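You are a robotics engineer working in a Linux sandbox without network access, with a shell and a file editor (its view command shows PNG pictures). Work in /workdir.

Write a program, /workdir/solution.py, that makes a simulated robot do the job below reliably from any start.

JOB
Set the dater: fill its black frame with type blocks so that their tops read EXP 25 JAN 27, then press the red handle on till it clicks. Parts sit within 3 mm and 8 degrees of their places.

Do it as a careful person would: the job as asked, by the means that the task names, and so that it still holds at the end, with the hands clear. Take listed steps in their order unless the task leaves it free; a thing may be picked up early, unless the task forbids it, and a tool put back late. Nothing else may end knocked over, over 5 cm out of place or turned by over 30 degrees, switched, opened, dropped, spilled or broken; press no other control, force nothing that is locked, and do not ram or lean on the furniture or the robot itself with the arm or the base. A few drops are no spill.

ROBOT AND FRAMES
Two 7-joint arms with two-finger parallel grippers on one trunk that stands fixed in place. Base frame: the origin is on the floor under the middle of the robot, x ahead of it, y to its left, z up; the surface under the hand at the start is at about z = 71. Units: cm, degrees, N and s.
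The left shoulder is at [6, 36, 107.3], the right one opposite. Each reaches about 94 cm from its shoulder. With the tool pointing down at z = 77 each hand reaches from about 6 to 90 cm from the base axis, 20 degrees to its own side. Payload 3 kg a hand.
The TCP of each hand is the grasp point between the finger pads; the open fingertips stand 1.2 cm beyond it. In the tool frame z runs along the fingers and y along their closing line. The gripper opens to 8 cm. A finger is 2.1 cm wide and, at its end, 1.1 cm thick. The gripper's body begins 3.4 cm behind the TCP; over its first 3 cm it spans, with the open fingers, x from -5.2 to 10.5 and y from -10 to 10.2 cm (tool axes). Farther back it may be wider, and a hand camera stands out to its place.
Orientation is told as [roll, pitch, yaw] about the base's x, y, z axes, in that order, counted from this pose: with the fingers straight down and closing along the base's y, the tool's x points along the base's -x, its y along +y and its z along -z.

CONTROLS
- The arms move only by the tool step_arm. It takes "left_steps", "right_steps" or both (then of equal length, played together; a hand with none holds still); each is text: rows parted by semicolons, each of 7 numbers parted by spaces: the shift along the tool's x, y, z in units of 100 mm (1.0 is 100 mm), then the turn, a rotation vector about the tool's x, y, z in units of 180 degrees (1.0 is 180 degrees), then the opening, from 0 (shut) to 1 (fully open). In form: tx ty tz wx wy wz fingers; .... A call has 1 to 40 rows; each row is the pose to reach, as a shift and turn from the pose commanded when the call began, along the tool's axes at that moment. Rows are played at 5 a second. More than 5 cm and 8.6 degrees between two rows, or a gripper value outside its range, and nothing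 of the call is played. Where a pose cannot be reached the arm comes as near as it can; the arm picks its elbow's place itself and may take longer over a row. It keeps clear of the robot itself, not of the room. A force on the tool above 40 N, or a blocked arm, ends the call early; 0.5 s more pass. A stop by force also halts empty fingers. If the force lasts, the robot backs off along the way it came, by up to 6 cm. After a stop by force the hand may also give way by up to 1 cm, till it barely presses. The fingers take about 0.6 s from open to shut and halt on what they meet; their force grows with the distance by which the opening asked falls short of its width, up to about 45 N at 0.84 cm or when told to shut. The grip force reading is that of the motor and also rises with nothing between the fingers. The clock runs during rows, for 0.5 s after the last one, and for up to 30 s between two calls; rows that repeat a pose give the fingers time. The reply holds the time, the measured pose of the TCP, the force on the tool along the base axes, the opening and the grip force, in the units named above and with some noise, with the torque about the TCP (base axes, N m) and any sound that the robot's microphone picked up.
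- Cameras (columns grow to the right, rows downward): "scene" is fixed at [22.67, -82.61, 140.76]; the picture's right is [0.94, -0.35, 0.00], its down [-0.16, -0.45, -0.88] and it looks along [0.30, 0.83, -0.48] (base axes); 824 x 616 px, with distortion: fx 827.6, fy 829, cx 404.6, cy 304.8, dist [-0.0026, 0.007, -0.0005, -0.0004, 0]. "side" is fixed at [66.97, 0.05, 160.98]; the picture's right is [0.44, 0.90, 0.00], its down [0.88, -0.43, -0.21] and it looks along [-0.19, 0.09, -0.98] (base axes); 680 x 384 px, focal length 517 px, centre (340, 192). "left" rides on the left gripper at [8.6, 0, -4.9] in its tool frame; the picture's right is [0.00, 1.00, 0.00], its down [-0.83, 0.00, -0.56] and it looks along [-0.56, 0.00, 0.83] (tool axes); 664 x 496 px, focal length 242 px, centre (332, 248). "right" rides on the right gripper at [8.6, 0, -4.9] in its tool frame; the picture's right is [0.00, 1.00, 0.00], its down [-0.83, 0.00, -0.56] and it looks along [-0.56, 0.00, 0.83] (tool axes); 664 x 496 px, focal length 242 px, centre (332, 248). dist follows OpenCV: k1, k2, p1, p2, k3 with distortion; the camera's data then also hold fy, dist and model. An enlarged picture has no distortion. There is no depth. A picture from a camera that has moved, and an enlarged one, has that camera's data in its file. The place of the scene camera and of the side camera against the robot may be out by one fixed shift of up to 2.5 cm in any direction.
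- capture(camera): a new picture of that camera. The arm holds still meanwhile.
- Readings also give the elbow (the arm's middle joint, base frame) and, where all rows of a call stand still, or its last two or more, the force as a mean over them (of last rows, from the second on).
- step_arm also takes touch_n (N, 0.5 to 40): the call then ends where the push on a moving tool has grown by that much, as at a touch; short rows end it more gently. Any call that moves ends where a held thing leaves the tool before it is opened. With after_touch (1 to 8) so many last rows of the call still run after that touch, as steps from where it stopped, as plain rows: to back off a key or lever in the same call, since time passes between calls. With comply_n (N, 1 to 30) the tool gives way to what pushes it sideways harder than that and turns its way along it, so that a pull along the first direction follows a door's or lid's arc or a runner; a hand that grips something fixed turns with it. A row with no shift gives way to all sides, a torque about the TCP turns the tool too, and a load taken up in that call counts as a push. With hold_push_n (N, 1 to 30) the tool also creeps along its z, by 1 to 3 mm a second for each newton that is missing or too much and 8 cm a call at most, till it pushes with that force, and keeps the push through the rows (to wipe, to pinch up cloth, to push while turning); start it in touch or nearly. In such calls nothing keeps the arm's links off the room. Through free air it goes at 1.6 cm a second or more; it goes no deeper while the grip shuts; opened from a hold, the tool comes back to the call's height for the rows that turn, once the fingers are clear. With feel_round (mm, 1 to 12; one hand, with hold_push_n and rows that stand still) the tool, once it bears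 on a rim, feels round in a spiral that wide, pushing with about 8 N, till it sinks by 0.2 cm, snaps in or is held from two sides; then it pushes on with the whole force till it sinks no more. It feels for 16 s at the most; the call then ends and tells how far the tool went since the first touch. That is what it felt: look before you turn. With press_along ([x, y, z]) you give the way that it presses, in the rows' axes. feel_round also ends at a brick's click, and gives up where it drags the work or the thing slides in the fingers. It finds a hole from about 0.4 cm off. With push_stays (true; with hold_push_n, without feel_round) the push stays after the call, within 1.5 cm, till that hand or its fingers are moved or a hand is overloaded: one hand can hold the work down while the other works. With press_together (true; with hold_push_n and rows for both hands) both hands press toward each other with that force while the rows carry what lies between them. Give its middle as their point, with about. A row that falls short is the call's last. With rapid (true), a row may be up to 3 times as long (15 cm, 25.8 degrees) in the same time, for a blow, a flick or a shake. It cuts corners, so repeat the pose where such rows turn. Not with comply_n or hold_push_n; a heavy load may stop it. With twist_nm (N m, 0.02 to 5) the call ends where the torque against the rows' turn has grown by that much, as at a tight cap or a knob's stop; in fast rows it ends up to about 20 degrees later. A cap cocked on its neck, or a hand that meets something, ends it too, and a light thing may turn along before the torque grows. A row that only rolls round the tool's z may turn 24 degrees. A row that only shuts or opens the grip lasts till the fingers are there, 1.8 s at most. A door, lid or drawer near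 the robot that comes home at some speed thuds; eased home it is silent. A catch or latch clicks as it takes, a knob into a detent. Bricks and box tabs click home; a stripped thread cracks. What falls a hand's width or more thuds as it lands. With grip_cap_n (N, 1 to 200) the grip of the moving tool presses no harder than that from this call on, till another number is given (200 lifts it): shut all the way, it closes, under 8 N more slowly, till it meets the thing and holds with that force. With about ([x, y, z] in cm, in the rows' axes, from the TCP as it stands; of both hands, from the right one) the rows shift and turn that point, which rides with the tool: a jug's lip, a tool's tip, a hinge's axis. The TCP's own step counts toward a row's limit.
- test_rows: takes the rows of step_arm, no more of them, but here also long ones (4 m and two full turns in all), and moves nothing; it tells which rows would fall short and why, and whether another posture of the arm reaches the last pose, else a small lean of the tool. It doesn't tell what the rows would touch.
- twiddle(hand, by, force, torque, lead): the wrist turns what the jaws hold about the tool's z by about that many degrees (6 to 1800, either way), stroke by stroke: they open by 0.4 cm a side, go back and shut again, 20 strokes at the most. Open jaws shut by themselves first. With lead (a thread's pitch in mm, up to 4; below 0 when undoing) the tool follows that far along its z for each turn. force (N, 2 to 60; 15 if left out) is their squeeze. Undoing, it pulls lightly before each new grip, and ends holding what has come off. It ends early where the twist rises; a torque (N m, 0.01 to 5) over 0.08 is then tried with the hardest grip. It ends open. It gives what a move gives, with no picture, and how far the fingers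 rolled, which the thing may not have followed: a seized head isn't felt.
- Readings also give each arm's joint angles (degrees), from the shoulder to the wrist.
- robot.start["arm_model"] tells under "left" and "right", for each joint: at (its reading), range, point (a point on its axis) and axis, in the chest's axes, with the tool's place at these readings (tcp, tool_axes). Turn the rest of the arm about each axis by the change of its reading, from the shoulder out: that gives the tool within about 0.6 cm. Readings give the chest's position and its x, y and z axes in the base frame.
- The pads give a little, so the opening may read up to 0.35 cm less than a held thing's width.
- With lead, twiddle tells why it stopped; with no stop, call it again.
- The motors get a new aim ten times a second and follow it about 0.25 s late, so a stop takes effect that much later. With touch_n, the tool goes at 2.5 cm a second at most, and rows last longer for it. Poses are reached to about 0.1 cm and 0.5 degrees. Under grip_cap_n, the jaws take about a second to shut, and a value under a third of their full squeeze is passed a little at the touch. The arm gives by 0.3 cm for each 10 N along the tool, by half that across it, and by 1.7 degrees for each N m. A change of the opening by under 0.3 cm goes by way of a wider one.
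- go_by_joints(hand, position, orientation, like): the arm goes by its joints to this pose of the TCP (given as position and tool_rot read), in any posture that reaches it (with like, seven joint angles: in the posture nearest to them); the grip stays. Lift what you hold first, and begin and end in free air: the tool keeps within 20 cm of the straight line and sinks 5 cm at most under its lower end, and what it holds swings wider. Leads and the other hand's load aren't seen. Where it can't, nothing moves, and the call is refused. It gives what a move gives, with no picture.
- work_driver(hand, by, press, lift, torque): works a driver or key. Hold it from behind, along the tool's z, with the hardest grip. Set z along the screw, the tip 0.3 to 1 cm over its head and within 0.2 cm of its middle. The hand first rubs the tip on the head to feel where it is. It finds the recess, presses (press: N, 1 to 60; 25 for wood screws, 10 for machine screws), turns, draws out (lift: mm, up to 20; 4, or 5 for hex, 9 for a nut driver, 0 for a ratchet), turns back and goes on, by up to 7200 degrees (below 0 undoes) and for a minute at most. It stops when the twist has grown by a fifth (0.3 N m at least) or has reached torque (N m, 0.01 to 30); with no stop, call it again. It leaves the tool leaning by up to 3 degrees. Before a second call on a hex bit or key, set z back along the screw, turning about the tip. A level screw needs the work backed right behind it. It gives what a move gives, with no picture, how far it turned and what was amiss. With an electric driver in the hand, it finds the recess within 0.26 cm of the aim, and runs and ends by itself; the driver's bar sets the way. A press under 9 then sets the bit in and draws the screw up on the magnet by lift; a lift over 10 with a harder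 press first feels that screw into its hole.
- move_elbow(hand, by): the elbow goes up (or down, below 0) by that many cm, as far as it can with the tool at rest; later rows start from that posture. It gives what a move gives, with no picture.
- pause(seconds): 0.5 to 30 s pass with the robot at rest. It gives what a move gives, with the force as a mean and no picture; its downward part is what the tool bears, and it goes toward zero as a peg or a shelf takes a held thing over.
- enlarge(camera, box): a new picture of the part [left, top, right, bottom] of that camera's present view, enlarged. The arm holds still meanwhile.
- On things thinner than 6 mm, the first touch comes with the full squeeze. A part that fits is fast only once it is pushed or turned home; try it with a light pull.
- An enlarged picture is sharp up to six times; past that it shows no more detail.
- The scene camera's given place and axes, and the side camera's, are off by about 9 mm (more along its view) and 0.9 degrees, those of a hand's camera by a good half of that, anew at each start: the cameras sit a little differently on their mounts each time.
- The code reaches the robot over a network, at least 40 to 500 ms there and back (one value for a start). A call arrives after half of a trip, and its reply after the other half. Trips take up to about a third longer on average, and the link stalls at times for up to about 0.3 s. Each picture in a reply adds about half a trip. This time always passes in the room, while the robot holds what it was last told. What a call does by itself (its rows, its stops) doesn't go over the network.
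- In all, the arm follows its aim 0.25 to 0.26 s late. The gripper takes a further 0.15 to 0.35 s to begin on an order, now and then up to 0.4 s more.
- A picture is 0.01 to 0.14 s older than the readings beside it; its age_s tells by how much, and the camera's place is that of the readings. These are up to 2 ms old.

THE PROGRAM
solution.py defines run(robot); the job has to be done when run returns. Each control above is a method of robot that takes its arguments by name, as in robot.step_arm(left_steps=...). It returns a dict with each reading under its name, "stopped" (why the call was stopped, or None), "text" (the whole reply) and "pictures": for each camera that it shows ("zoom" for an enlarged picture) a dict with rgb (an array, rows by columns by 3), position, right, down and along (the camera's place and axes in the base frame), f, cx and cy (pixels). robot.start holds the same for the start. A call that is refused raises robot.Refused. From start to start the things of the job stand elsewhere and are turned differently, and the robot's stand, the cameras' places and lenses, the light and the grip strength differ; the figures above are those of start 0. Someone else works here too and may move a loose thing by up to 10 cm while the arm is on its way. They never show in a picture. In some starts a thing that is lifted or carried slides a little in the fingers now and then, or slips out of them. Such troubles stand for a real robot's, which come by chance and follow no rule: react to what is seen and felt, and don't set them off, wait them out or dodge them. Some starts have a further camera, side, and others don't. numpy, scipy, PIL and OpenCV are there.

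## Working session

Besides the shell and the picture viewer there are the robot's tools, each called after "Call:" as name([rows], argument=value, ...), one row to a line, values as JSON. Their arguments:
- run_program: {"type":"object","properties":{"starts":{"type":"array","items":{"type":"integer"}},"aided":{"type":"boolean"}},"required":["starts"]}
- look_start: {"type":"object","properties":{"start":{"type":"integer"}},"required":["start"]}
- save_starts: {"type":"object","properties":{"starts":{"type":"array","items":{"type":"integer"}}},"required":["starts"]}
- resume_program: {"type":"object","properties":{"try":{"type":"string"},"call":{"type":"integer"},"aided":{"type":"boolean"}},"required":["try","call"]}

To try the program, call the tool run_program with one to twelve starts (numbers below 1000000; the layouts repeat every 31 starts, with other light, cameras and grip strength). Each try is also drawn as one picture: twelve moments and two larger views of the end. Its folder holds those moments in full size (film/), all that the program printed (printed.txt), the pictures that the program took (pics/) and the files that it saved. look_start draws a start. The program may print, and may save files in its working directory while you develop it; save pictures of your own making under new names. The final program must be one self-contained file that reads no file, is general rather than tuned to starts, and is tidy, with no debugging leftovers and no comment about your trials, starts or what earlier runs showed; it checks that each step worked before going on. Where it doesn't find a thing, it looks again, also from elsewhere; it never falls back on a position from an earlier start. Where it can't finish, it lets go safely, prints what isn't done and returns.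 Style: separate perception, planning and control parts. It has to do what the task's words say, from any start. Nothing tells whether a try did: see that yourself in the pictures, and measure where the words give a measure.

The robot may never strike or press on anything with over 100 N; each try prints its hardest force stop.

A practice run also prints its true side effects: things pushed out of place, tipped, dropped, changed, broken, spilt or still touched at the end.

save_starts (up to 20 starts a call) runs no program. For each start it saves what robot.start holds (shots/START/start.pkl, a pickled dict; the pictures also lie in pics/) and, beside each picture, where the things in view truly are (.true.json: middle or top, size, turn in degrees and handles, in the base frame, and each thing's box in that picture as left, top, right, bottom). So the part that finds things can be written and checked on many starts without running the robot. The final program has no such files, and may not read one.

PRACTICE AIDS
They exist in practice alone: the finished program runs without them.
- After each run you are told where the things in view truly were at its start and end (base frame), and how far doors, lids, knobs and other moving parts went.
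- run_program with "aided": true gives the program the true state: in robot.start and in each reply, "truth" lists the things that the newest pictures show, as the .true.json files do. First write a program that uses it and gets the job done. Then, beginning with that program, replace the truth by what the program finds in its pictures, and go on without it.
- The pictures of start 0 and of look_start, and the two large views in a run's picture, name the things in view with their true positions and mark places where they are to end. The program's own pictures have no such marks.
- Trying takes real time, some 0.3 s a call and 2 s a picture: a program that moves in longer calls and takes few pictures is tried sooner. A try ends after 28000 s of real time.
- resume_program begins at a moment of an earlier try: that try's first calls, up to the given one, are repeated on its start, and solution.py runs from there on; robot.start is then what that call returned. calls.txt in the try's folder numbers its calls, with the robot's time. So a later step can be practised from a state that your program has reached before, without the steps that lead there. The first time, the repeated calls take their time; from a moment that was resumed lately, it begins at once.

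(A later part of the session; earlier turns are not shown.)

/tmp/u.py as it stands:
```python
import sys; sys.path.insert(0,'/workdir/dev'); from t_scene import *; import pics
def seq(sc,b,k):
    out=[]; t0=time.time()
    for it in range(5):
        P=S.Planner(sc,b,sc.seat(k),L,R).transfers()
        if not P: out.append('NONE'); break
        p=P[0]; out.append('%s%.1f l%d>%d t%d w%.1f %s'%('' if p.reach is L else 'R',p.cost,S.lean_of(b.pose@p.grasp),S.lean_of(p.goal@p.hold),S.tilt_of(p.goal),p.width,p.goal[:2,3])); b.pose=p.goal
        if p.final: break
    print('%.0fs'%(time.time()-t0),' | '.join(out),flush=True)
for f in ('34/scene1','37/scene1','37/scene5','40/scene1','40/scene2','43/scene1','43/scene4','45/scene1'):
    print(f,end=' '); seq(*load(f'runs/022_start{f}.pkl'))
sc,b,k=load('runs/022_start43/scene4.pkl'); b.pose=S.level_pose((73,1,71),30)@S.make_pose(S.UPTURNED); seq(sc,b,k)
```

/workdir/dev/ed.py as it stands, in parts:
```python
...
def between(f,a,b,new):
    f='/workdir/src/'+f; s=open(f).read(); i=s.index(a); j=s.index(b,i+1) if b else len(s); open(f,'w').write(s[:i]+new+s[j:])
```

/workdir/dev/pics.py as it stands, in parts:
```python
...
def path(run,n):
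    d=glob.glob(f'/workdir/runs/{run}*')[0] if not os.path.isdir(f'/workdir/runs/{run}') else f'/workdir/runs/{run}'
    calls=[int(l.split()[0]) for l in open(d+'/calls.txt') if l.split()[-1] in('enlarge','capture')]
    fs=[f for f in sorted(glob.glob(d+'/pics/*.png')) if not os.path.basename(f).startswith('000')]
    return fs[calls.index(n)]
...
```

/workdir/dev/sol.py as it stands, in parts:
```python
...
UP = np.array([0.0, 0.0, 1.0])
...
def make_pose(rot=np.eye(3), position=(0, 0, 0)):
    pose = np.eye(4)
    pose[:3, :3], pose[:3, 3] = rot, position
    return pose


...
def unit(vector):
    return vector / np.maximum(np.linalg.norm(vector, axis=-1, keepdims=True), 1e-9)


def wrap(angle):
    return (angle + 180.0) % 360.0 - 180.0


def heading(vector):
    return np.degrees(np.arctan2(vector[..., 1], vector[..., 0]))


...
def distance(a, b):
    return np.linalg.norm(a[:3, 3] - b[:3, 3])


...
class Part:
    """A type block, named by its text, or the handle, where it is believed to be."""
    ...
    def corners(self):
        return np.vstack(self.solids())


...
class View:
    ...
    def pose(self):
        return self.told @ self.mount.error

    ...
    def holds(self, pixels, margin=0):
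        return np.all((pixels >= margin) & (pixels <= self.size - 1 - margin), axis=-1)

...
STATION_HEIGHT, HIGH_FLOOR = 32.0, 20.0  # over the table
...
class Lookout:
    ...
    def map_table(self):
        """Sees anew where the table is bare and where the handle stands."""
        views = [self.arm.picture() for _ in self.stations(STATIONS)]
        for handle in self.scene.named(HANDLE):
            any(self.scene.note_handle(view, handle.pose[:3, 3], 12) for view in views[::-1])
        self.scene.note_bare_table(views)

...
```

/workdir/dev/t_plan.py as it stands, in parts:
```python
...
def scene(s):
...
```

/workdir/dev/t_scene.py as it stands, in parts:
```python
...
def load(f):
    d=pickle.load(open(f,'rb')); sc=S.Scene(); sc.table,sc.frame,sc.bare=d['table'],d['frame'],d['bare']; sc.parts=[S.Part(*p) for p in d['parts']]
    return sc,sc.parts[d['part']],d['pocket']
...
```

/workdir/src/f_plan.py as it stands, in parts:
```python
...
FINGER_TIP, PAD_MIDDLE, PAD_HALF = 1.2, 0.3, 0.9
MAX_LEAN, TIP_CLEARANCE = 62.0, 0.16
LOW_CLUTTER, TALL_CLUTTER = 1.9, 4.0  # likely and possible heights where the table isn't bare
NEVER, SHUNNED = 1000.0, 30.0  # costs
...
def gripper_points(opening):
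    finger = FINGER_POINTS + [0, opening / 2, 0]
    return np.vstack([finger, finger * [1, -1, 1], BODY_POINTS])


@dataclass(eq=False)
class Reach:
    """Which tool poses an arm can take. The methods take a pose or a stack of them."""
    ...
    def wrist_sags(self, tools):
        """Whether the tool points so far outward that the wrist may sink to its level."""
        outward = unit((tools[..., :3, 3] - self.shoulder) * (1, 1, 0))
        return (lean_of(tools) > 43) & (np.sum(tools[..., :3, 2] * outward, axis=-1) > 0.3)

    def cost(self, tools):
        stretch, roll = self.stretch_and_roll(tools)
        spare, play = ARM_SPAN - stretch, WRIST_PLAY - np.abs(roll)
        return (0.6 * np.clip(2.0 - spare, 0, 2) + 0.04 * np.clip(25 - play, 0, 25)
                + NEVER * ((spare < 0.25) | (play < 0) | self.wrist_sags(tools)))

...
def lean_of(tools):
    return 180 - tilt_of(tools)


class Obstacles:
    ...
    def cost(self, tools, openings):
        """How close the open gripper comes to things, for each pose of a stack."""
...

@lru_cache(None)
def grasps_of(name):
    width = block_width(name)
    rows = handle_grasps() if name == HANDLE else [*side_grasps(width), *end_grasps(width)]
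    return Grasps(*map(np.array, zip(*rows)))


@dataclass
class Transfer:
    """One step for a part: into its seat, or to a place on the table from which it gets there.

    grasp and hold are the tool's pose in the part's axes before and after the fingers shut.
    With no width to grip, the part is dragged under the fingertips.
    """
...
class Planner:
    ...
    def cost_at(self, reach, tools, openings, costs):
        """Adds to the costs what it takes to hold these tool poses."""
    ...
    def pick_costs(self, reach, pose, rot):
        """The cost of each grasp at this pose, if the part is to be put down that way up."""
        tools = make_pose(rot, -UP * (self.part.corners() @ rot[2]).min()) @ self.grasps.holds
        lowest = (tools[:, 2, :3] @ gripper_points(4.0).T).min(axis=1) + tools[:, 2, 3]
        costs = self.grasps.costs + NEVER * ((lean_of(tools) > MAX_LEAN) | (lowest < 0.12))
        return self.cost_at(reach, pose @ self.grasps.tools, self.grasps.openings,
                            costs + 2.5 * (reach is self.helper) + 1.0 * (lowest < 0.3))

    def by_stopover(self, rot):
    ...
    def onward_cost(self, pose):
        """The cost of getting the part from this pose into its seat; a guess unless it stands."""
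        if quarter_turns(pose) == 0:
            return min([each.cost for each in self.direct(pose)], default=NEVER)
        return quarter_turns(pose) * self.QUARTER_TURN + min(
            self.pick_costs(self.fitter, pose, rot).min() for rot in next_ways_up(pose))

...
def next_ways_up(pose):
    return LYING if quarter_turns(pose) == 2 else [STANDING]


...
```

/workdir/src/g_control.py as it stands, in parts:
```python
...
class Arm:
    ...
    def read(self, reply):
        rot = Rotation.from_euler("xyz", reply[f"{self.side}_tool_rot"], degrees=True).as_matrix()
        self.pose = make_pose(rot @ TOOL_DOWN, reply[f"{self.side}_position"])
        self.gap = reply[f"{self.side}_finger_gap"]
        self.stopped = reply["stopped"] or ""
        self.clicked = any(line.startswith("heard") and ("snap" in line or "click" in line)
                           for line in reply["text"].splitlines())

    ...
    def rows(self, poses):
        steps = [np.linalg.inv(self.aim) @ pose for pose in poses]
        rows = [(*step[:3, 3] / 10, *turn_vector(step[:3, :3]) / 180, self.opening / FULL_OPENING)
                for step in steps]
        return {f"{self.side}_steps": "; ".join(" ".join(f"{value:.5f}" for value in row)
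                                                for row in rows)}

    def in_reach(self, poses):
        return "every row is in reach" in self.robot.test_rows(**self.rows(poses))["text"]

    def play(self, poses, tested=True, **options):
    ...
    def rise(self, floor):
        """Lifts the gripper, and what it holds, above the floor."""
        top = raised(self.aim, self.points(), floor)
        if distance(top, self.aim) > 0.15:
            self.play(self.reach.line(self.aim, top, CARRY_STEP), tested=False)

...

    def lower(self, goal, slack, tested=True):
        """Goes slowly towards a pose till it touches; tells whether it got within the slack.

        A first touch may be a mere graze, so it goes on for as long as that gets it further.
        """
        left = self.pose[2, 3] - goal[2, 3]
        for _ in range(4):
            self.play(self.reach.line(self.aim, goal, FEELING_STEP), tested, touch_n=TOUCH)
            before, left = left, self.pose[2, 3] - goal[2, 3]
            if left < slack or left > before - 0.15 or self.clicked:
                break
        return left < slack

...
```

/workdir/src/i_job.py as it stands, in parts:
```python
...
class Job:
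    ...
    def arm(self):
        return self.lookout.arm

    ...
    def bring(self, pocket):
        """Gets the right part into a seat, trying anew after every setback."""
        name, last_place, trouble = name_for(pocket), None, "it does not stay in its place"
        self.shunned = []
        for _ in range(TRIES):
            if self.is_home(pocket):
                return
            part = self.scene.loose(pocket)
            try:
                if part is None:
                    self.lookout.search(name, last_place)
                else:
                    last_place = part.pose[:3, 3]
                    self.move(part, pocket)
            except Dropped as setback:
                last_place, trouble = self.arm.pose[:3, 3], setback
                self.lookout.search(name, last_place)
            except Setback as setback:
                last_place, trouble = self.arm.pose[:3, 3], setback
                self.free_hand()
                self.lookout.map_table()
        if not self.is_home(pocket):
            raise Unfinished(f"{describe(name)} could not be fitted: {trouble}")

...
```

```bash
cd /workdir && cat > /tmp/l.py <<'EOF'
import sys; sys.path.insert(0,'/workdir/dev'); from t_lean import *
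out,_=pickle.load(open('/workdir/runs/024_start0/lean.pkl','rb'))
for o in sorted(out,key=lambda o:o['rel']):
    ex=[l[:70] for l in o['text'].split('\n') if l and not l.startswith(('left','right','chest','time','stops so'))]
    print('ok' if o['ok'] else 'NO','rel%4.0f d%3.0f'%(o['rel'],np.linalg.norm((o['T'][:3,3]-sh)[:2])),'W %4.1f'%(fk(o['q'])[5][2]-o['pose'][2,3]),'q5,6',np.array(o['q'])[4:6],*(['-> %4.1f'%(fk(o['q2'])[5][2]-o['pose'][2,3]),np.array(o['q2'])[4:6],'moved %.2f'%S.distance(o['pose'],o['pose2'])] if 'q2' in o else []),ex[:1] if 'q2' not in o or o is out[0] else '')
EOF
python3 /tmp/l.py
```

```text
NO rel -69 d 65 W 18.3 q5,6 [146. -29.] -> 18.3 [146. -29.] moved 0.01 
ok rel -68 d 68 W 10.2 q5,6 [-17.  31.] -> 16.1 [74. 57.] moved 0.07 
ok rel -67 d 67 W 16.1 q5,6 [75. 57.] -> 16.1 [75. 57.] moved 0.01 
NO rel -66 d 77 W 19.8 q5,6 [140. -19.] -> 19.8 [140. -19.] moved 0.00 
ok rel -65 d 62 W 16.7 q5,6 [78. 52.] -> 16.7 [78. 52.] moved 0.01 
ok rel -61 d 67 W 16.2 q5,6 [77. 49.] -> 16.2 [77. 49.] moved 0.01 []
ok rel -60 d 61 W 12.9 q5,6 [17. 15.] -> 16.7 [83. 48.] moved 0.03 
ok rel -59 d 59 W 17.0 q5,6 [91. 55.] -> 17.0 [91. 55.] moved 0.02 
ok rel -58 d 81 W 14.0 q5,6 [67. 49.] -> 14.0 [67. 49.] moved 0.02 
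ok rel -56 d 78 W 14.9 q5,6 [96. 61.] -> 15.1 [90. 57.] moved 0.06 
ok rel -55 d 62 W 16.2 q5,6 [62. 20.] -> 16.9 [83. 38.] moved 0.03 
ok rel -55 d 82 W 13.7 q5,6 [65. 45.] -> 13.8 [65. 45.] moved 0.01 
ok rel -55 d 81 W 14.4 q5,6 [78. 50.] -> 14.3 [78. 50.] moved 0.01 
ok rel -51 d 67 W 16.5 q5,6 [87. 38.] -> 16.4 [87. 38.] moved 0.01 
ok rel -50 d 61 W  9.7 q5,6 [-9.  2.] -> 17.0 [93. 39.] moved 0.08 
ok rel -45 d 61 W 10.0 q5,6 [-3. -5.] -> 17.2 [97. 31.] moved 0.04 
ok rel -43 d 69 W 11.4 q5,6 [14. -2.] -> 16.6 [94. 30.] moved 0.08 
ok rel -43 d 70 W 16.4 q5,6 [93. 29.] -> 16.4 [97. 34.] moved 0.02 
ok rel -37 d 72 W 16.4 q5,6 [107.  35.] -> 16.4 [107.  35.] moved 0.01 
ok rel  21 d 68 W 18.3 q5,6 [-149.   11.] -> 18.0 [-138.   22.] moved 0.09 
ok rel  22 d 70 W 13.2 q5,6 [-34. -31.] ->  3.8 [ 29. -30.] moved 0.08 
ok rel  23 d 60 W 17.8 q5,6 [-138.   34.] -> 17.8 [-138.   34.] moved 0.02 
ok rel  23 d 64 W  5.2 q5,6 [ 18. -33.] ->  5.2 [ 18. -33.] moved 0.03 
ok rel  25 d 66 W  9.3 q5,6 [ -9. -28.] ->  3.9 [ 36. -32.] moved 0.10 
ok rel  26 d 68 W  7.9 q5,6 [  0. -24.] ->  3.5 [ 46. -32.] moved 0.03 
ok rel  27 d 65 W 17.5 q5,6 [-129.   31.] -> 17.5 [-129.   31.] moved 0.02 
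ok rel  28 d 75 W  6.0 q5,6 [ 16. -15.] ->  3.9 [ 74. -21.] moved 0.03 
ok rel  28 d 76 W  4.0 q5,6 [ 44. -13.] ->  4.0 [ 44. -13.] moved 0.01 
ok rel  31 d 68 W  9.6 q5,6 [ -8. -19.] ->  3.5 [ 60. -29.] moved 0.02 
ok rel  32 d 64 W 11.0 q5,6 [-16. -22.] ->  3.4 [ 57. -32.] moved 0.12 
ok rel  33 d 88 W  9.4 q5,6 [-19.  12.] -> 11.9 [-66.  22.] moved 0.10 
ok rel  33 d 74 W 12.2 q5,6 [-30. -10.] -> 16.4 [-108.   28.] moved 0.06 
ok rel  34 d 67 W 10.2 q5,6 [ -9. -16.] ->  3.7 [ 72. -31.] moved 0.13 
ok rel  34 d 76 W 16.1 q5,6 [-97.  22.] -> 16.0 [-100.   26.] moved 0.03 
ok rel  35 d 68 W 17.3 q5,6 [-107.   21.] -> 17.0 [-112.   32.] moved 0.04 
ok rel  36 d 67 W  3.6 q5,6 [ 79. -19.] ->  3.8 [ 80. -29.] moved 0.05 
ok rel  38 d 78 W 15.3 q5,6 [-83.  23.] -> 15.3 [-89.  27.] moved 0.02 
ok rel  40 d 81 W 11.8 q5,6 [-31.  10.] -> 14.2 [-75.  25.] moved 0.05 
ok rel  42 d 63 W 17.0 q5,6 [-110.   45.] -> 17.0 [-110.   45.] moved 0.01 
ok rel  43 d 82 W 12.3 q5,6 [-37.  16.] -> 14.1 [-72.  29.] moved 0.08 
ok rel  43 d 67 W  8.9 q5,6 [ 8. -4.] -> 16.8 [-96.  29.] moved 0.04 
ok rel  44 d 78 W 10.8 q5,6 [-13.   9.] -> 15.2 [-91.  39.] moved 0.09 
ok rel  45 d 72 W 12.7 q5,6 [-28.   4.] -> 16.2 [-94.  37.] moved 0.08 
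ok rel  52 d 80 W 10.6 q5,6 [-7. 22.] -> 14.0 [-60.  35.] moved 0.02 
ok rel  52 d 56 W 17.0 q5,6 [-70.  14.] -> 17.4 [-92.  38.] moved 0.07 
ok rel  52 d 65 W 16.7 q5,6 [-86.  38.] -> 16.7 [-91.  44.] moved 0.05 
ok rel  53 d 57 W 17.3 q5,6 [-88.  34.] -> 17.2 [-90.  37.] moved 0.07 
NO rel  54 d 58 W  7.4 q5,6 [128. -33.] ->  7.5 [128. -33.] moved 0.01 
ok rel  54 d 60 W 15.4 q5,6 [-47.  11.] -> 17.1 [-92.  45.] moved 0.05 
ok rel  56 d 56 W 17.3 q5,6 [-96.  55.] -> 17.3 [-96.  55.] moved 0.01 
ok rel  58 d 76 W 11.9 q5,6 [-15.  27.] -> 14.8 [-64.  42.] moved 0.09 
ok rel  60 d 83 W 12.7 q5,6 [-37.  44.] -> 12.8 [-42.  45.] moved 0.05 
ok rel  62 d 77 W 14.5 q5,6 [-59.  47.] -> 14.8 [-70.  52.] moved 0.05 
ok rel  63 d 57 W 10.7 q5,6 [11. 15.] -> 17.0 [-80.  47.] moved 0.03 
ok rel  66 d 56 W 16.2 q5,6 [-53.  30.] -> 17.0 [-72.  45.] moved 0.05 
ok rel  66 d 77 W 13.7 q5,6 [-39.  44.] -> 14.3 [-53.  50.] moved 0.09 
ok rel  68 d 73 W 14.4 q5,6 [-41.  42.] -> 15.2 [-62.  52.] moved 0.05 
ok rel  68 d 73 W 15.6 q5,6 [-78.  64.] -> 15.6 [-78.  64.] moved 0.01 
NO rel  68 d 68 W 19.1 q5,6 [146. -25.] -> 19.1 [146. -25.] moved 0.01 
ok rel  68 d 78 W 14.8 q5,6 [-72.  63.] -> 14.7 [-72.  63.] moved 0.01 
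```

```bash
cd /workdir && cat > /tmp/e.py <<'EOF'
import sys; sys.path.insert(0,'/workdir/dev'); from ed import *
sub('f_plan.py','MAX_LEAN, TIP_CLEARANCE = 62.0, 0.16','STEEP_LEAN, MAX_LEAN, TIP_CLEARANCE = 43.0, 62.0, 0.16')
between('f_plan.py','        outward = unit((tools','    def cost(self, tools):','''        aside = wrap(heading(tools[..., :3, 2]) - heading(tools[..., :3, 3] - self.shoulder))
        return (lean_of(tools) > STEEP_LEAN) & (np.abs(aside) < 44)

''')
sub('f_plan.py','''            self.pick_costs(self.fitter, pose, rot).min() for rot in next_ways_up(pose))''','''            self.pick_costs(reach, pose, rot).min()
            for reach, rot in product((self.fitter, self.helper), next_ways_up(pose)))''')
sub('f_plan.py','''        tools = make_pose(rot, -UP * (self.part.corners() @ rot[2]).min()) @ self.grasps.holds
        lowest = (tools[:, 2, :3] @ gripper_points(4.0).T).min(axis=1) + tools[:, 2, 3]
        costs = self.grasps.costs + NEVER * ((lean_of(tools) > MAX_LEAN) | (lowest < 0.12))
        return self.cost_at(reach, pose @ self.grasps.tools, self.grasps.openings,
                            costs + 2.5 * (reach is self.helper) + 1.0 * (lowest < 0.3))
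''','''        costs = resting_costs(self.part.name, tuple(rot[2])) + 2.5 * (reach is self.helper)
        fine = costs < NEVER
        costs[fine] = self.cost_at(reach, pose @ self.grasps.tools[fine],
                                   self.grasps.openings[fine], costs[fine])
        return costs
''')
sub('f_plan.py','''@dataclass
class Transfer''','''@lru_cache(None)
def resting_costs(name, up):
    """The cost of each grasp for a part that is to be put down with this axis of it upward."""
    grasps = grasps_of(name)
    vertical = np.array(up) @ grasps.holds[:, :3]
    lowest = ((vertical[:, :3] @ gripper_points(4.0).T).min(axis=1) + vertical[:, 3]
              - (Part(name, None).corners() @ up).min())
    too_flat = -vertical[:, 2] < np.cos(np.radians(MAX_LEAN))
    return grasps.costs + 1.0 * (lowest < 0.3) + NEVER * (too_flat | (lowest < 0.12))


@dataclass
class Transfer''')
sub('g_control.py','''        left = self.pose[2, 3] - goal[2, 3]
        for _ in range(4):''','''        if lean_of(goal) > STEEP_LEAN:
            self.read(self.robot.move_elbow(hand=self.side, by=20))
        left = self.pose[2, 3] - goal[2, 3]
        for _ in range(4):''')
sub('g_control.py','''    def lower(self''','''    def unwind(self, floor):
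        """Goes up and back to the posture that the arm started in."""
        self.rise(floor)
        with suppress(self.robot.Refused):
            self.read(self.robot.go_by_joints(
                hand=self.side, position=self.robot.start[f"{self.side}_position"],
                orientation=self.robot.start[f"{self.side}_tool_rot"],
                like=self.robot.start[f"{self.side}_joint angles"]))
            self.aim = self.pose

    def lower(self''')
sub('i_job.py','''                self.lookout.map_table()
        if not self.is_home''','''                self.arm.unwind(self.scene.table + HIGH_FLOOR)
                self.lookout.map_table()
        if not self.is_home''')
sub('g_control.py','''    def in_reach(self, poses):
        return "every row is in reach" in self.robot.test_rows(**self.rows(poses))["text"]
''','''    def in_reach(self, poses):
        return "every row is in reach" in self.robot.test_rows(**self.rows(poses))["text"]
''')
EOF
python3 /tmp/e.py && export OMP_NUM_THREADS=1 OPENBLAS_NUM_THREADS=1 && timeout 570 python3 /tmp/u.py; python3 - <<'EOF'
import pickle,glob,numpy as np
P=[pickle.load(open(f,'rb')) for f in sorted(glob.glob('/workdir/shots/*/start.pkl'))]
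for k in ('left_position','right_position','left_tool_rot'): a=np.array([p[k] for p in P]); print(k,a.min(0),a.max(0),len(a))
EOF
```

```text
34/scene1 9s 10.2 l0>0 t90 w0.0 [68.1  1.7] | 40.4 l0>0 t89 w3.0 [79. 26.] | 21.5 l30>59 t0 w2.2 [83.5 23. ] | 0.7 l0>0 t0 w2.2 [71.5 16.5]
37/scene1 8s 14.0 l0>0 t89 w0.0 [52.5 15.5] | 45.8 l3>30 t89 w3.0 [67. 11.] | 20.1 l30>59 t0 w2.2 [79.  39.5] | 0.0 l0>0 t0 w2.2 [64.4 23.6]
37/scene5 5s 21.6 l29>59 t0 w2.2 [68.5  8. ] | 1.4 l0>0 t0 w2.2 [63.2 22.3]
40/scene1 2s R25.7 l29>59 t0 w2.2 [61.  -5.5] | 1.4 l0>0 t0 w2.2 [63.2 15.2]
40/scene2 9s 2.7 l0>0 t90 w0.0 [61.3 -5.4] | 31.2 l0>0 t89 w2.2 [61. -7.] | 21.0 l35>55 t0 w2.2 [76.  18.5] | 1.4 l0>0 t0 w2.2 [63.2 15.2]
43/scene1 6s 42.0 l14>15 t89 w3.0 [74.5  2. ] | 27.7 l30>59 t0 w2.2 [70.  -8.5] | 0.3 l0>0 t0 w2.2 [75.1 12.8]
43/scene4 3s R24.0 l34>54 t0 w2.2 [71.5  0.5] | 0.7 l0>0 t0 w2.2 [75.1 12.8]
45/scene1 4s 19.0 l35>55 t0 w1.4 [76. 29.] | 0.0 l0>0 t0 w2.2 [64.5 23.5]
15s 42.2 l0>0 t179 w1.4 [74.5  3.5] | 49.8 l0>0 t180 w1.4 [82. 23.] | 48.7 l0>0 t180 w1.4 [82. 23.] | 48.7 l0>0 t180 w1.4 [82. 23.] | 48.7 l0>0 t180 w1.4 [82. 23.]
left_position [43.7  20.79 95.97] [ 66.31  39.17 105.66] 24
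right_position [ 47.75 -36.54  96.03] [ 66.89  -5.32 106.28] 24
left_tool_rot [0. 0. 0.] [0. 0. 0.] 24
```

```bash
cd /workdir; ls; wc -l src/*; cat dev/build.py; cat dev/hooks.py; cat dev/x_drop.py
```

```text
dev
pics
runs
shots
solution.py
src
start0
  118 src/a_geo.py
   89 src/b_things.py
  310 src/c_labels.py
  178 src/d_shapes.py
  175 src/e_scene.py
  480 src/f_plan.py
  196 src/g_control.py
   43 src/glyphs.txt
  212 src/h_lookout.py
  221 src/i_job.py
 2022 total
import glob,sys
def text():
    s=''.join(open(f).read() for f in sorted(glob.glob('/workdir/src/[a-z]_*.py')))
    return s.replace('#GLYPHS#\n',open('/workdir/src/glyphs.txt').read())
def module():
    import types; open('/workdir/dev/sol.py','w').write(text()); sys.path.insert(0,'/workdir/dev'); import sol; return sol
if __name__=='__main__':
    s=text()
    if len(sys.argv)>1: s+=''.join(open(f).read() for f in sys.argv[1:])
    open('/workdir/solution.py','w').write(s); compile(s,'solution.py','exec'); print(len(s.split('\n')),'lines')


# ---------------- development hooks ----------------
import pickle as _pk, time as _tm, traceback as _tb
np.set_printoptions(precision=2, suppress=True, linewidth=200)
_OUT = open('log.txt', 'w'); _ST = {'t': 0, 'truth': [], 'n': 0}; _PICS = []
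_N = {'exp': 'EXP', 'two': '2', 'five': '5', 'jan': 'JAN', 'seven': '7', 'one': '1', 'jun': 'JUN', 'three': '3'}
def _log(*a): print('%6.1f' % _ST['t'], *a, file=_OUT, flush=True)
def _p(T): return '[%.2f %.2f %.2f | %.1f t%.1f]' % (*T[:3, 3], yaw_and_lean(T[:3, :3])[0], tilt_of(T))
def _tp(T): return '[%.2f %.2f %.2f | %.1f l%.1f]' % (*T[:3, 3], yaw_and_lean(T[:3, :3] @ TOOL_DOWN)[0], lean_of(T))
def _true(name, pose):
    c = pose[:3, 3] + pose[:3, 2] * (1.2 if name == HANDLE else -1.5)
    T = [t for t in _ST['truth'] if (t['name'] == 'dater handle' if name == HANDLE else _N.get(t['name'].split()[0]) == name)]
    if not T: return ''
    t = min(T, key=lambda t: np.linalg.norm(c - t['centre']))
    return ' err%s yaw%.1f tilt %s' % (c - t['centre'], wrap(heading(pose[:3, 0]) - t['yaw']), t['tilt'])
class _Robot:
    def __init__(s, r): s.r = r; s.start = r.start; s.Refused = r.Refused
    def __getattr__(s, k):
        def f(**kw):
            r = getattr(s.r, k)(**kw); _ST['n'] += 1
            _ST['t'] = r.get('time', _ST['t'])
            if k in ('capture', 'enlarge'):
                _ST['truth'] = r.get('truth') or []; _ST['pic'] = _ST['n']
            if k == 'test_rows' and 'every row is in reach' not in r['text']: _log('   TEST', r['text'][:300].replace('\n', ' / '))
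            if k == 'step_arm':
                ex = [l[:110] for l in r['text'].split('\n') if l and not l.startswith(('left', 'right', 'chest', 'time', 'stops so far'))]
                if 'passed its limit' in r['text']: _log('!! FORCE STOP #%d' % _ST['n'])
                h = 'left' if 'left_steps' in kw else 'right'
                _ST['q'] = r[h + '_joint angles']; _ST['text'] = ex
                if ex or 'hold_push_n' in kw: _log('   #%d' % _ST['n'], {a: b for a, b in kw.items() if 'steps' not in a and a != 'press_along'}, r[h + '_position'], r[h + '_wrist_force'], r[h + '_finger_gap'], ex)
            return r
        return f
def _wrap(cls, name, before=None, after=None):
    old = getattr(cls, name)
    def new(self, *a, **k):
        if before: _log(before(self, *a, **k))
        try: r = old(self, *a, **k)
        except (Setback, Dropped, Unfinished) as e:
            if not hasattr(e, 'said'): e.said = 1; _log('!!', type(e).__name__, e, 'in', name)
            raise
        if after: _log(after(self, r, *a, **k))
        return r
    setattr(cls, name, new)
_pl = Arm.play
def _play(s, poses, *a, **k):
    r = _pl(s, poses, *a, **k)
    if not r and not s.stopped and 'hold_push_n' not in k: _log('!! short #%d' % _ST['n'], _tp(poses[-1]), _tp(s.pose), len(poses), _ST['q'], _ST['text'][-1:])
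    return r
Arm.play = _play
_wrap(Arm, 'play'); _wrap(Arm, 'travel'); _wrap(Arm, 'glide'); _wrap(Job, 'pick'); _wrap(Job, 'reach_for'); _wrap(Job, 'drag', before=lambda s, p, g: '!! drag %s -> %s' % (_p(p.pose), _p(g))); _wrap(Job, 'fit'); _wrap(Job, 'put_down')
_wrap(Arm, 'grip', after=lambda s, r, h, *a: '  grip %s gap %.2f at %s' % (h.name, s.gap, _tp(s.pose)))
_wrap(Lookout, 'calibrate', after=lambda s, r, *a: 'calibrated %s doubt %.3f mount %s %s z %s' % (s.arm.side, s.arm.mount.doubt, s.arm.mount.error[:3, 3], turn_vector(s.arm.mount.error[:3, :3]), np.array([b.pose[2, 3] for b in r])))
_wrap(Lookout, 'first_survey', after=lambda s, r: 'table %.2f frame %s\n' % (s.scene.table, _p(s.scene.frame)) + '\n'.join('       %s %s res %.0f' % (b.name, _p(b.pose), b.resolution) for b in s.scene.parts))
_wrap(Lookout, 'glance', after=lambda s, r, p: '  glance#%d %s %s %s res %.0f%s' % (_ST['pic'], p.name, 'seen' if r else 'MISSED', _p(p.pose), p.resolution, _true(p.name, p.pose)))
_wrap(Lookout, 'search', before=lambda s, n, p: '!! search %s near %s' % (n, p), after=lambda s, r, n, p: '   found#%d %s' % (_ST['pic'], [_p(b.pose) for b in s.scene.named(n)]))
_wrap(Lookout, 'measure_frame', after=lambda s, r, g: 'measure_frame#%d %s %s' % (_ST['pic'], r, r and _p(s.scene.frame)))
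_wrap(Lookout, 'read_row', after=lambda s, r: 'row %s %s' % (r, [np.round((np.linalg.inv(s.scene.seat(k)) @ s.scene.seated(k).pose)[:3, 3], 2).tolist() for k in range(6) if s.scene.seated(k)]))
_ch = Lookout.check_hold
def _check(s):
    h = s.arm.hold; old = h.pose; _ch(s); d = h.pose @ np.linalg.inv(old)
    _log('  hold#%d' % _ST['pic'], 'MISSED' if h.pose is old else 'moved %s %s' % (h.pose[:3, 3] - old[:3, 3], turn_vector(d[:3, :3]).round(1)), _p(s.arm.held_pose()), _true(h.part.name, s.arm.held_pose()))
Lookout.check_hold = _check
_wrap(Job, 'bring', before=lambda s, k: '== %s %s' % (name_for(k), k))
_wrap(Job, 'plan', after=lambda s, r, p, k: '  plan %s cost %.1f %s open %.1f tool %s grasp %s goal %s' % ('final' if r.final else 'STOPOVER', r.cost, 'fitter' if r.reach is s.fitter.reach else 'HELPER', r.opening, _tp(p.pose @ r.grasp), r.grasp[:3, 3], _p(r.goal)))
_wrap(Job, 'sink_block', before=lambda s, seat: '  touch at %s' % (np.linalg.inv(seat) @ s.arm.held_pose())[:3, 3], after=lambda s, r, seat: '  in %s %s' % (r if r else 'NO!!', (np.linalg.inv(seat) @ s.arm.held_pose())[:3, 3]))
_wrap(Job, 'press_handle', before=lambda s, seat: '  touch at %s' % (np.linalg.inv(seat) @ s.arm.held_pose())[:3, 3], after=lambda s, r, seat: '  on %s heard %s %s' % (r if r else 'NO!!', s.arm.clicked, (np.linalg.inv(seat) @ s.arm.held_pose())[:3, 3]))
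_plan = Job.plan
def _plan_dump(s, part, pocket):
    try: return _plan(s, part, pocket)
    finally:
        if tilt_of(part.pose) > 20: _ST['d'] = _ST.get('d', 0) + 1; _pk.dump(dict(table=s.scene.table, frame=s.scene.frame, bare=s.scene.bare, parts=[(p.name, p.pose) for p in s.scene.parts], part=s.scene.parts.index(part), pocket=pocket), open('scene%d.pkl' % _ST['d'], 'wb'))
Job.plan = _plan_dump
_run = run
def run(robot):
    t0 = _tm.time()
    try: _run(_Robot(robot))
    except Exception: _log('!! CRASH', _tb.format_exc()); raise
    _log('end calls', _ST['n'], 'real %.0f cpu %.0f' % (_tm.time() - t0, _tm.process_time()))


# ---- sabotage: lets parts fall on the way ----
_carry = Job.carry; _SAB = {'done': set(), 'rng': None}
DROPS, LEANS, HANDLE_P = 2, (30, 40), 0.0
def _sab_carry(s, tool):
    arm = s.arm; part = arm.hold.part
    if _SAB['rng'] is None: _SAB['rng'] = np.random.default_rng(int(abs(s.scene.frame[0, 3] * 1e4)))
    rng = _SAB['rng']
    if id(part) not in _SAB['done'] and not _SAB.get('busy') and distance(tool, arm.pose) > 6:
        _SAB['done'].add(id(part)); _SAB.setdefault('keep', []).append(part)
        if (rng.random() < HANDLE_P and not _SAB.get('h')) if part.name == HANDLE else (_SAB.get('n', 0) < DROPS and _SAB.get('last') != _SAB.get('pocket')):
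            _SAB['n'] = _SAB.get('n', 0) + 1; _SAB['last'] = _SAB.get('pocket'); _SAB['h'] = part.name == HANDLE
            floor = s.scene.floor(part); arm.rise(floor)
            route = arm.reach.route(arm.aim, tool, arm.points(), floor, CARRY_STEP); i = int(rng.uniform(0.1, 1.0) * len(route))
            lean = 0 if part.name == HANDLE else rng.choice(LEANS); at = route[i]
            for _ in range(10):
                T = make_pose(turn(lean * direction(rng.uniform(0, 360))) @ at[:3, :3], at[:3, 3])
                if arm.reach.cost(raised(T, arm.points(), floor)) < 1: break
            else: T = at
            with suppress(Setback): arm.travel(T, floor)
            _log('!! SABOTAGE lean', lean, _p(arm.held_pose()))
            arm.hold = None; arm.set_opening(5.0)
            raise Dropped('sabotage')
    _carry(s, tool)
Job.carry = _sab_carry
_bring = Job.bring
def _sab_bring(s, pocket):
    _SAB['pocket'] = name_for(pocket), pocket; _bring(s, pocket)
Job.bring = _sab_bring
_search = Lookout.search
def _sab_search(s, name, place):
    s.arm.picture()
    _log('   TRUE', [(t['centre'], t['yaw'], t['tilt']) for t in _ST['truth'] if (t['name'] == 'dater handle' if name == HANDLE else _N.get(t['name'].split()[0]) == name)])
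    _search(s, name, place)
Lookout.search = _sab_search
```

```bash
cd /workdir; cat src/a_geo.py src/b_things.py src/g_control.py
```

```text
"""Set the dater: fill its frame with EXP 25 JAN 27, then press the handle on.

Units are cm, degrees and N. A pose is a 4 x 4 matrix in the base frame.
"""
from contextlib import suppress
from dataclasses import dataclass
from functools import lru_cache
from itertools import combinations, product

import cv2
import numpy as np
from scipy import ndimage
from scipy.optimize import least_squares
from scipy.spatial.transform import Rotation

# ======================================================================================
# Geometry
# ======================================================================================

UP = np.array([0.0, 0.0, 1.0])
TOOL_DOWN = np.diag([-1.0, 1.0, -1.0])


def turn(vector):
    """The rotation matrix of a rotation vector."""
    return Rotation.from_rotvec(vector, degrees=True).as_matrix()


def turn_vector(rot):
    return Rotation.from_matrix(rot).as_rotvec(degrees=True)


def make_pose(rot=np.eye(3), position=(0, 0, 0)):
    pose = np.eye(4)
    pose[:3, :3], pose[:3, 3] = rot, position
    return pose


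def level_pose(position, yaw):
    return make_pose(turn(UP * yaw), position)


def small_pose(six):
    """The pose of a shift and a rotation vector."""
    return make_pose(turn(six[3:]), six[:3])


def shifted(pose, shift):
    return make_pose(pose[:3, :3], pose[:3, 3] + shift)


def place_points(pose, points):
    return np.asarray(points, float) @ pose[:3, :3].T + pose[:3, 3]


def unit(vector):
    return vector / np.maximum(np.linalg.norm(vector, axis=-1, keepdims=True), 1e-9)


def wrap(angle):
    return (angle + 180.0) % 360.0 - 180.0


def heading(vector):
    return np.degrees(np.arctan2(vector[..., 1], vector[..., 0]))


def direction(yaw):
    return turn(UP * yaw)[:, 0]


def tilt_of(pose):
    return np.degrees(np.arccos(np.clip(pose[..., 2, 2], -1, 1)))


def distance(a, b):
    return np.linalg.norm(a[:3, 3] - b[:3, 3])


def angle_between(a, b):
    return np.linalg.norm(turn_vector(a[:3, :3].T @ b[:3, :3]))


def is_near(a, b, shift, angle):
    return distance(a, b) < shift and angle_between(a, b) < angle


def halfway(a, b):
    step = np.linalg.inv(a) @ b
    return a @ make_pose(turn(turn_vector(step[:3, :3]) / 2), step[:3, 3] / 2)


def same_way_round(pose, like):
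    """The pose, turned end for end if that makes it more like the other one."""
    return pose if pose[:3, 0] @ like[:3, 0] >= 0 else pose @ level_pose((0, 0, 0), 180)


def yaw_and_lean(rot):
    """Splits a rotation into a turn about the vertical and a lean after it."""
    lean = unit(np.cross(UP, rot[:, 2])) * tilt_of(rot)
    return heading((turn(-lean) @ rot)[:, 0]), lean


def tool_pose(position, yaw, lean=(0, 0, 0)):
    return make_pose(turn(lean) @ turn(UP * yaw) @ TOOL_DOWN, position)


def crossing(start_a, through_a, start_b, through_b):
    """The point nearest to two lines, and how far apart they pass."""
    a, b = through_a - start_a, through_b - start_b
    s, t = np.linalg.lstsq(np.c_[a, -b], start_b - start_a, rcond=None)[0]
    a, b = start_a + s * a, start_b + t * b
    return (a + b) / 2, np.linalg.norm(a - b)


def box_corners(low, high):
    return np.array(list(product(*zip(low, high))), float)


# ======================================================================================
# The parts. A pose is that of the middle of the top face: x along the text, z up.
# ======================================================================================

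TABLE_GUESS = 71.0
BLOCK_DEPTH, BLOCK_HEIGHT, BLOCK_BODY = 2.2, 3.0, 2.2
BAR_Y, BAR_THICKNESS = -0.75, 0.186

FRAME_SIZE = (14.44, 3.41, 0.9)
FRAME_TOP = 2.47  # over the table
REST_SIZE = (17.3, 5.9, 1.6)
DIVIDERS = np.array([-3.6, -1.8, 0.0, 3.2, 5.0])
POCKETS = (("EXP", -5.2), ("2", -2.7), ("5", -0.9), ("JAN", 1.6), ("2", 4.1), ("7", 5.9))
SEATED_BLOCK = 1.12  # the top of a seated block over the frame's top

HANDLE_SIZE = (14.47, 3.33, 1.6)
KNOB_RADIUS, KNOB_HEIGHT = 1.45, 4.0
SEATED_HANDLE = 1.63  # the red top of the seated handle over the frame's top

# The outlines of the type on the blocks' tops, in tenths of a millimetre.
#GLYPHS#


def block_width(text):
    return 2.8 if len(text) > 1 else 1.4


def bar_length(width):
    return 2.02 if width > 2 else 1.02


HANDLE = "handle"


def name_for(pocket):
    """The name of the part for a pocket; with no pocket, the handle."""
    return HANDLE if pocket is None else POCKETS[pocket][0]


@dataclass(eq=False)
class Part:
    """A type block, named by its text, or the handle, where it is believed to be."""

    name: str
    pose: np.ndarray
    resolution: float = 0.0  # of the picture that the pose comes from

    def solids(self):
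        """The corners of the boxes that it is made of, in its own axes."""
        if self.name == HANDLE:
            radius = KNOB_RADIUS
            return [slab(HANDLE_SIZE),
                    box_corners((-radius, -radius, 0), (radius, radius, KNOB_HEIGHT))]
        width = block_width(self.name)
        return [slab((width, BLOCK_DEPTH, BLOCK_BODY)),
                slab((width - 0.4, BLOCK_DEPTH - 0.6, BLOCK_HEIGHT))]

    def corners(self):
        return np.vstack(self.solids())


STANDING = np.eye(3)
LYING = [turn(90 * direction(yaw)) for yaw in range(0, 360, 90)]
UPTURNED = turn((180, 0, 0))


def nearest_way_up(pose):
    """The rotation that lays a part on the face that is lowest in this pose."""
    return max([STANDING, *LYING, UPTURNED], key=lambda rot: rot[2] @ pose[2, :3])


def quarter_turns(pose):
    """How many quarter turns it takes to stand a part up."""
    return round(tilt_of(pose) / 90)


def laid_flat(part, pose, table):
    """The pose, changed as little as will have the part rest flat on the table."""
    up = pose[:3, :3] @ nearest_way_up(pose)[2]
    rot = turn(unit(np.cross(up, UP)) * np.degrees(np.arccos(min(up[2], 1.0))))
    flat = make_pose(rot @ pose[:3, :3], pose[:3, 3])
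    return shifted(flat, UP * (table - place_points(flat, part.corners())[:, 2].min()))


def slab(size):
    """The corners of a box that hangs from the middle of its top face."""
    return box_corners((-size[0] / 2, -size[1] / 2, -size[2]), (size[0] / 2, size[1] / 2, 0))


# ======================================================================================
# Control
# ======================================================================================

FULL_OPENING, ROWS_PER_CALL = 8.0, 20
FREE_STEP, CARRY_STEP, FEELING_STEP = 4.0, 1.6, 0.3  # in cm a row
TOUCH = 4.0


class Setback(Exception):
    """A step didn't work out, but may on another try."""


class Dropped(Exception):
    """The held part has left the fingers."""


class Unfinished(Exception):
    """The job can't be taken any further."""


@dataclass
class Hold:
    """A part between the fingers, and its pose in the tool's axes."""

    part: Part
    pose: np.ndarray
    width: float


class Arm:
    """One arm with its gripper and its camera."""

    def __init__(self, robot, side):
        self.robot, self.side, self.sign = robot, side, 1 if side == "left" else -1
        start = robot.start
        shoulder = np.array(start["arm_model"][side]["point"][0]) @ np.array(start["chest axes"])
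        self.reach = Reach(shoulder + start["chest position"], -45 * self.sign)
        self.parking = tool_pose(self.reach.shoulder + (29, 4 * self.sign, -2), 0)
        self.mount = Mount()
        self.hold = None
        self.read(start)
        self.aim, self.opening = self.pose, min(self.gap, FULL_OPENING)
        self.lens = View(start["pictures"][side], self.mount)
        self.camera_in_tool = np.linalg.inv(self.pose) @ self.lens.told

    def read(self, reply):
        rot = Rotation.from_euler("xyz", reply[f"{self.side}_tool_rot"], degrees=True).as_matrix()
        self.pose = make_pose(rot @ TOOL_DOWN, reply[f"{self.side}_position"])
        self.gap = reply[f"{self.side}_finger_gap"]
        self.stopped = reply["stopped"] or ""
        self.clicked = any(line.startswith("heard") and ("snap" in line or "click" in line)
                           for line in reply["text"].splitlines())

    def held_pose(self):
        return self.pose @ self.hold.pose

    def points(self):
        """Points of the gripper and of what it holds, in the tool's axes."""
        if self.hold is None:
            return gripper_points(self.opening)
        load = place_points(self.hold.pose, self.hold.part.corners())
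        return np.vstack([gripper_points(self.gap), load])

    # ---- Moves ----

    def rows(self, poses):
        steps = [np.linalg.inv(self.aim) @ pose for pose in poses]
        rows = [(*step[:3, 3] / 10, *turn_vector(step[:3, :3]) / 180, self.opening / FULL_OPENING)
                for step in steps]
        return {f"{self.side}_steps": "; ".join(" ".join(f"{value:.5f}" for value in row)
                                                for row in rows)}

    def in_reach(self, poses):
        return "every row is in reach" in self.robot.test_rows(**self.rows(poses))["text"]

    def play(self, poses, tested=True, **options):
        """Goes through the poses; tells whether the tool got to the last one."""
        for first in range(0, len(poses), ROWS_PER_CALL):
            batch = poses[first:first + ROWS_PER_CALL]
            if tested and not self.in_reach(batch):
                raise Setback("a pose is out of reach")
            self.read(self.robot.step_arm(**self.rows(batch + batch[-1:] * 2), **options))
            arrived = not self.stopped and is_near(batch[-1], self.pose, 0.9, 3)
            self.aim = halfway(batch[-1], self.pose) if arrived else self.pose
            if self.hold and ("left the tool" in self.stopped or self.gap < self.hold.width - 0.7):
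                self.hold = None
                raise Dropped("the part slipped out of the fingers")
            if not arrived:
                return False
        return True

    def glide(self, goal):
        """Goes straight to a pose through free air."""
        if not self.play(self.reach.line(self.aim, goal, CARRY_STEP)):
            raise Setback("the hand was stopped on its way")

    def rise(self, floor):
        """Lifts the gripper, and what it holds, above the floor."""
        top = raised(self.aim, self.points(), floor)
        if distance(top, self.aim) > 0.15:
            self.play(self.reach.line(self.aim, top, CARRY_STEP), tested=False)

    def travel(self, goal, floor, opening=None):
        """Goes to the goal, or to right above it, keeping everything above the floor."""
        self.rise(floor)
        self.opening = self.opening if opening is None else opening
        step = CARRY_STEP if self.hold else FREE_STEP
        for _ in range(3):
            if self.play(self.reach.route(self.aim, goal, self.points(), floor, step)):
                return
            if self.stopped:
                break
        raise Setback("the hand was stopped on its way")

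    def unwind(self, floor):
        """Goes up and back to the posture that the arm started in."""
        self.rise(floor)
        with suppress(self.robot.Refused):
            self.read(self.robot.go_by_joints(
                hand=self.side, position=self.robot.start[f"{self.side}_position"],
                orientation=self.robot.start[f"{self.side}_tool_rot"],
                like=self.robot.start[f"{self.side}_joint angles"]))
            self.aim = self.pose

    def lower(self, goal, slack, tested=True):
        """Goes slowly towards a pose till it touches; tells whether it got within the slack.

        A first touch may be a mere graze, so it goes on for as long as that gets it further.
        """
        if lean_of(goal) > STEEP_LEAN:
            self.read(self.robot.move_elbow(hand=self.side, by=20))
        left = self.pose[2, 3] - goal[2, 3]
        for _ in range(4):
            self.play(self.reach.line(self.aim, goal, FEELING_STEP), tested, touch_n=TOUCH)
            before, left = left, self.pose[2, 3] - goal[2, 3]
            if left < slack or left > before - 0.15 or self.clicked:
                break
        return left < slack

    def press(self, force, **options):
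        """Pushes straight down with that force."""
        down = [round(float(value), 4) for value in -self.pose[2, :3]]
        self.play([self.aim] * 3, tested=False, hold_push_n=force, press_along=down, **options)
        self.aim = self.pose

    def drag(self, shift):
        """Moves sideways while it bears lightly on what is under the fingertips."""
        poses = self.reach.line(self.aim, shifted(self.aim, shift), 0.45)
        self.play([self.aim] * 2 + poses, tested=False, hold_push_n=3)
        self.aim = self.pose

    # ---- Fingers ----

    def set_opening(self, opening):
        self.opening = opening
        self.play([self.aim], tested=False)

    def grip(self, part, hold, width):
        """Shuts the fingers on a part and makes sure that they have it."""
        opening, pose = self.opening, np.linalg.inv(hold)
        pose[[0, 2], 3] = (np.linalg.inv(self.pose) @ part.pose)[[0, 2], 3]
        self.set_opening(0.0)
        if not -0.45 < self.gap - width < 0.3:
            self.set_opening(opening)
            raise Setback("the fingers did not close squarely on the part")
        self.hold = Hold(part, pose, width)

    def release(self):
        """Lets go, and returns the part with the pose that it was left in."""
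        part = self.hold.part
        part.pose, part.resolution, self.hold = self.held_pose(), 0.0, None
        self.set_opening(self.gap + 1.0)
        return part

    # ---- Camera ----

    def camera_place(self):
        return (self.pose @ self.camera_in_tool)[:3, 3]

    def picture(self):
        return View(self.robot.capture(camera=self.side)["pictures"][self.side], self.mount)

    def enlarged(self, middle, share):
        """A picture of that share of the view's width, around a pixel."""
        size = np.clip(share, 1 / 6, 1) * self.lens.size
        corner = np.clip(middle - size / 2, 0, self.lens.size - size)
        box = [int(value) for value in (*corner, *corner + size)]
        return View(self.robot.enlarge(camera=self.side, box=box)["pictures"]["zoom"], self.mount)

    def close_up(self, target, width):
        """A picture about that many cm wide around a point."""
        self.lens.told = self.pose @ self.camera_in_tool
        pixels = width * self.lens.f / np.linalg.norm(target - self.camera_place())
        return self.enlarged(self.lens.project(target), pixels / self.lens.size[0])
```

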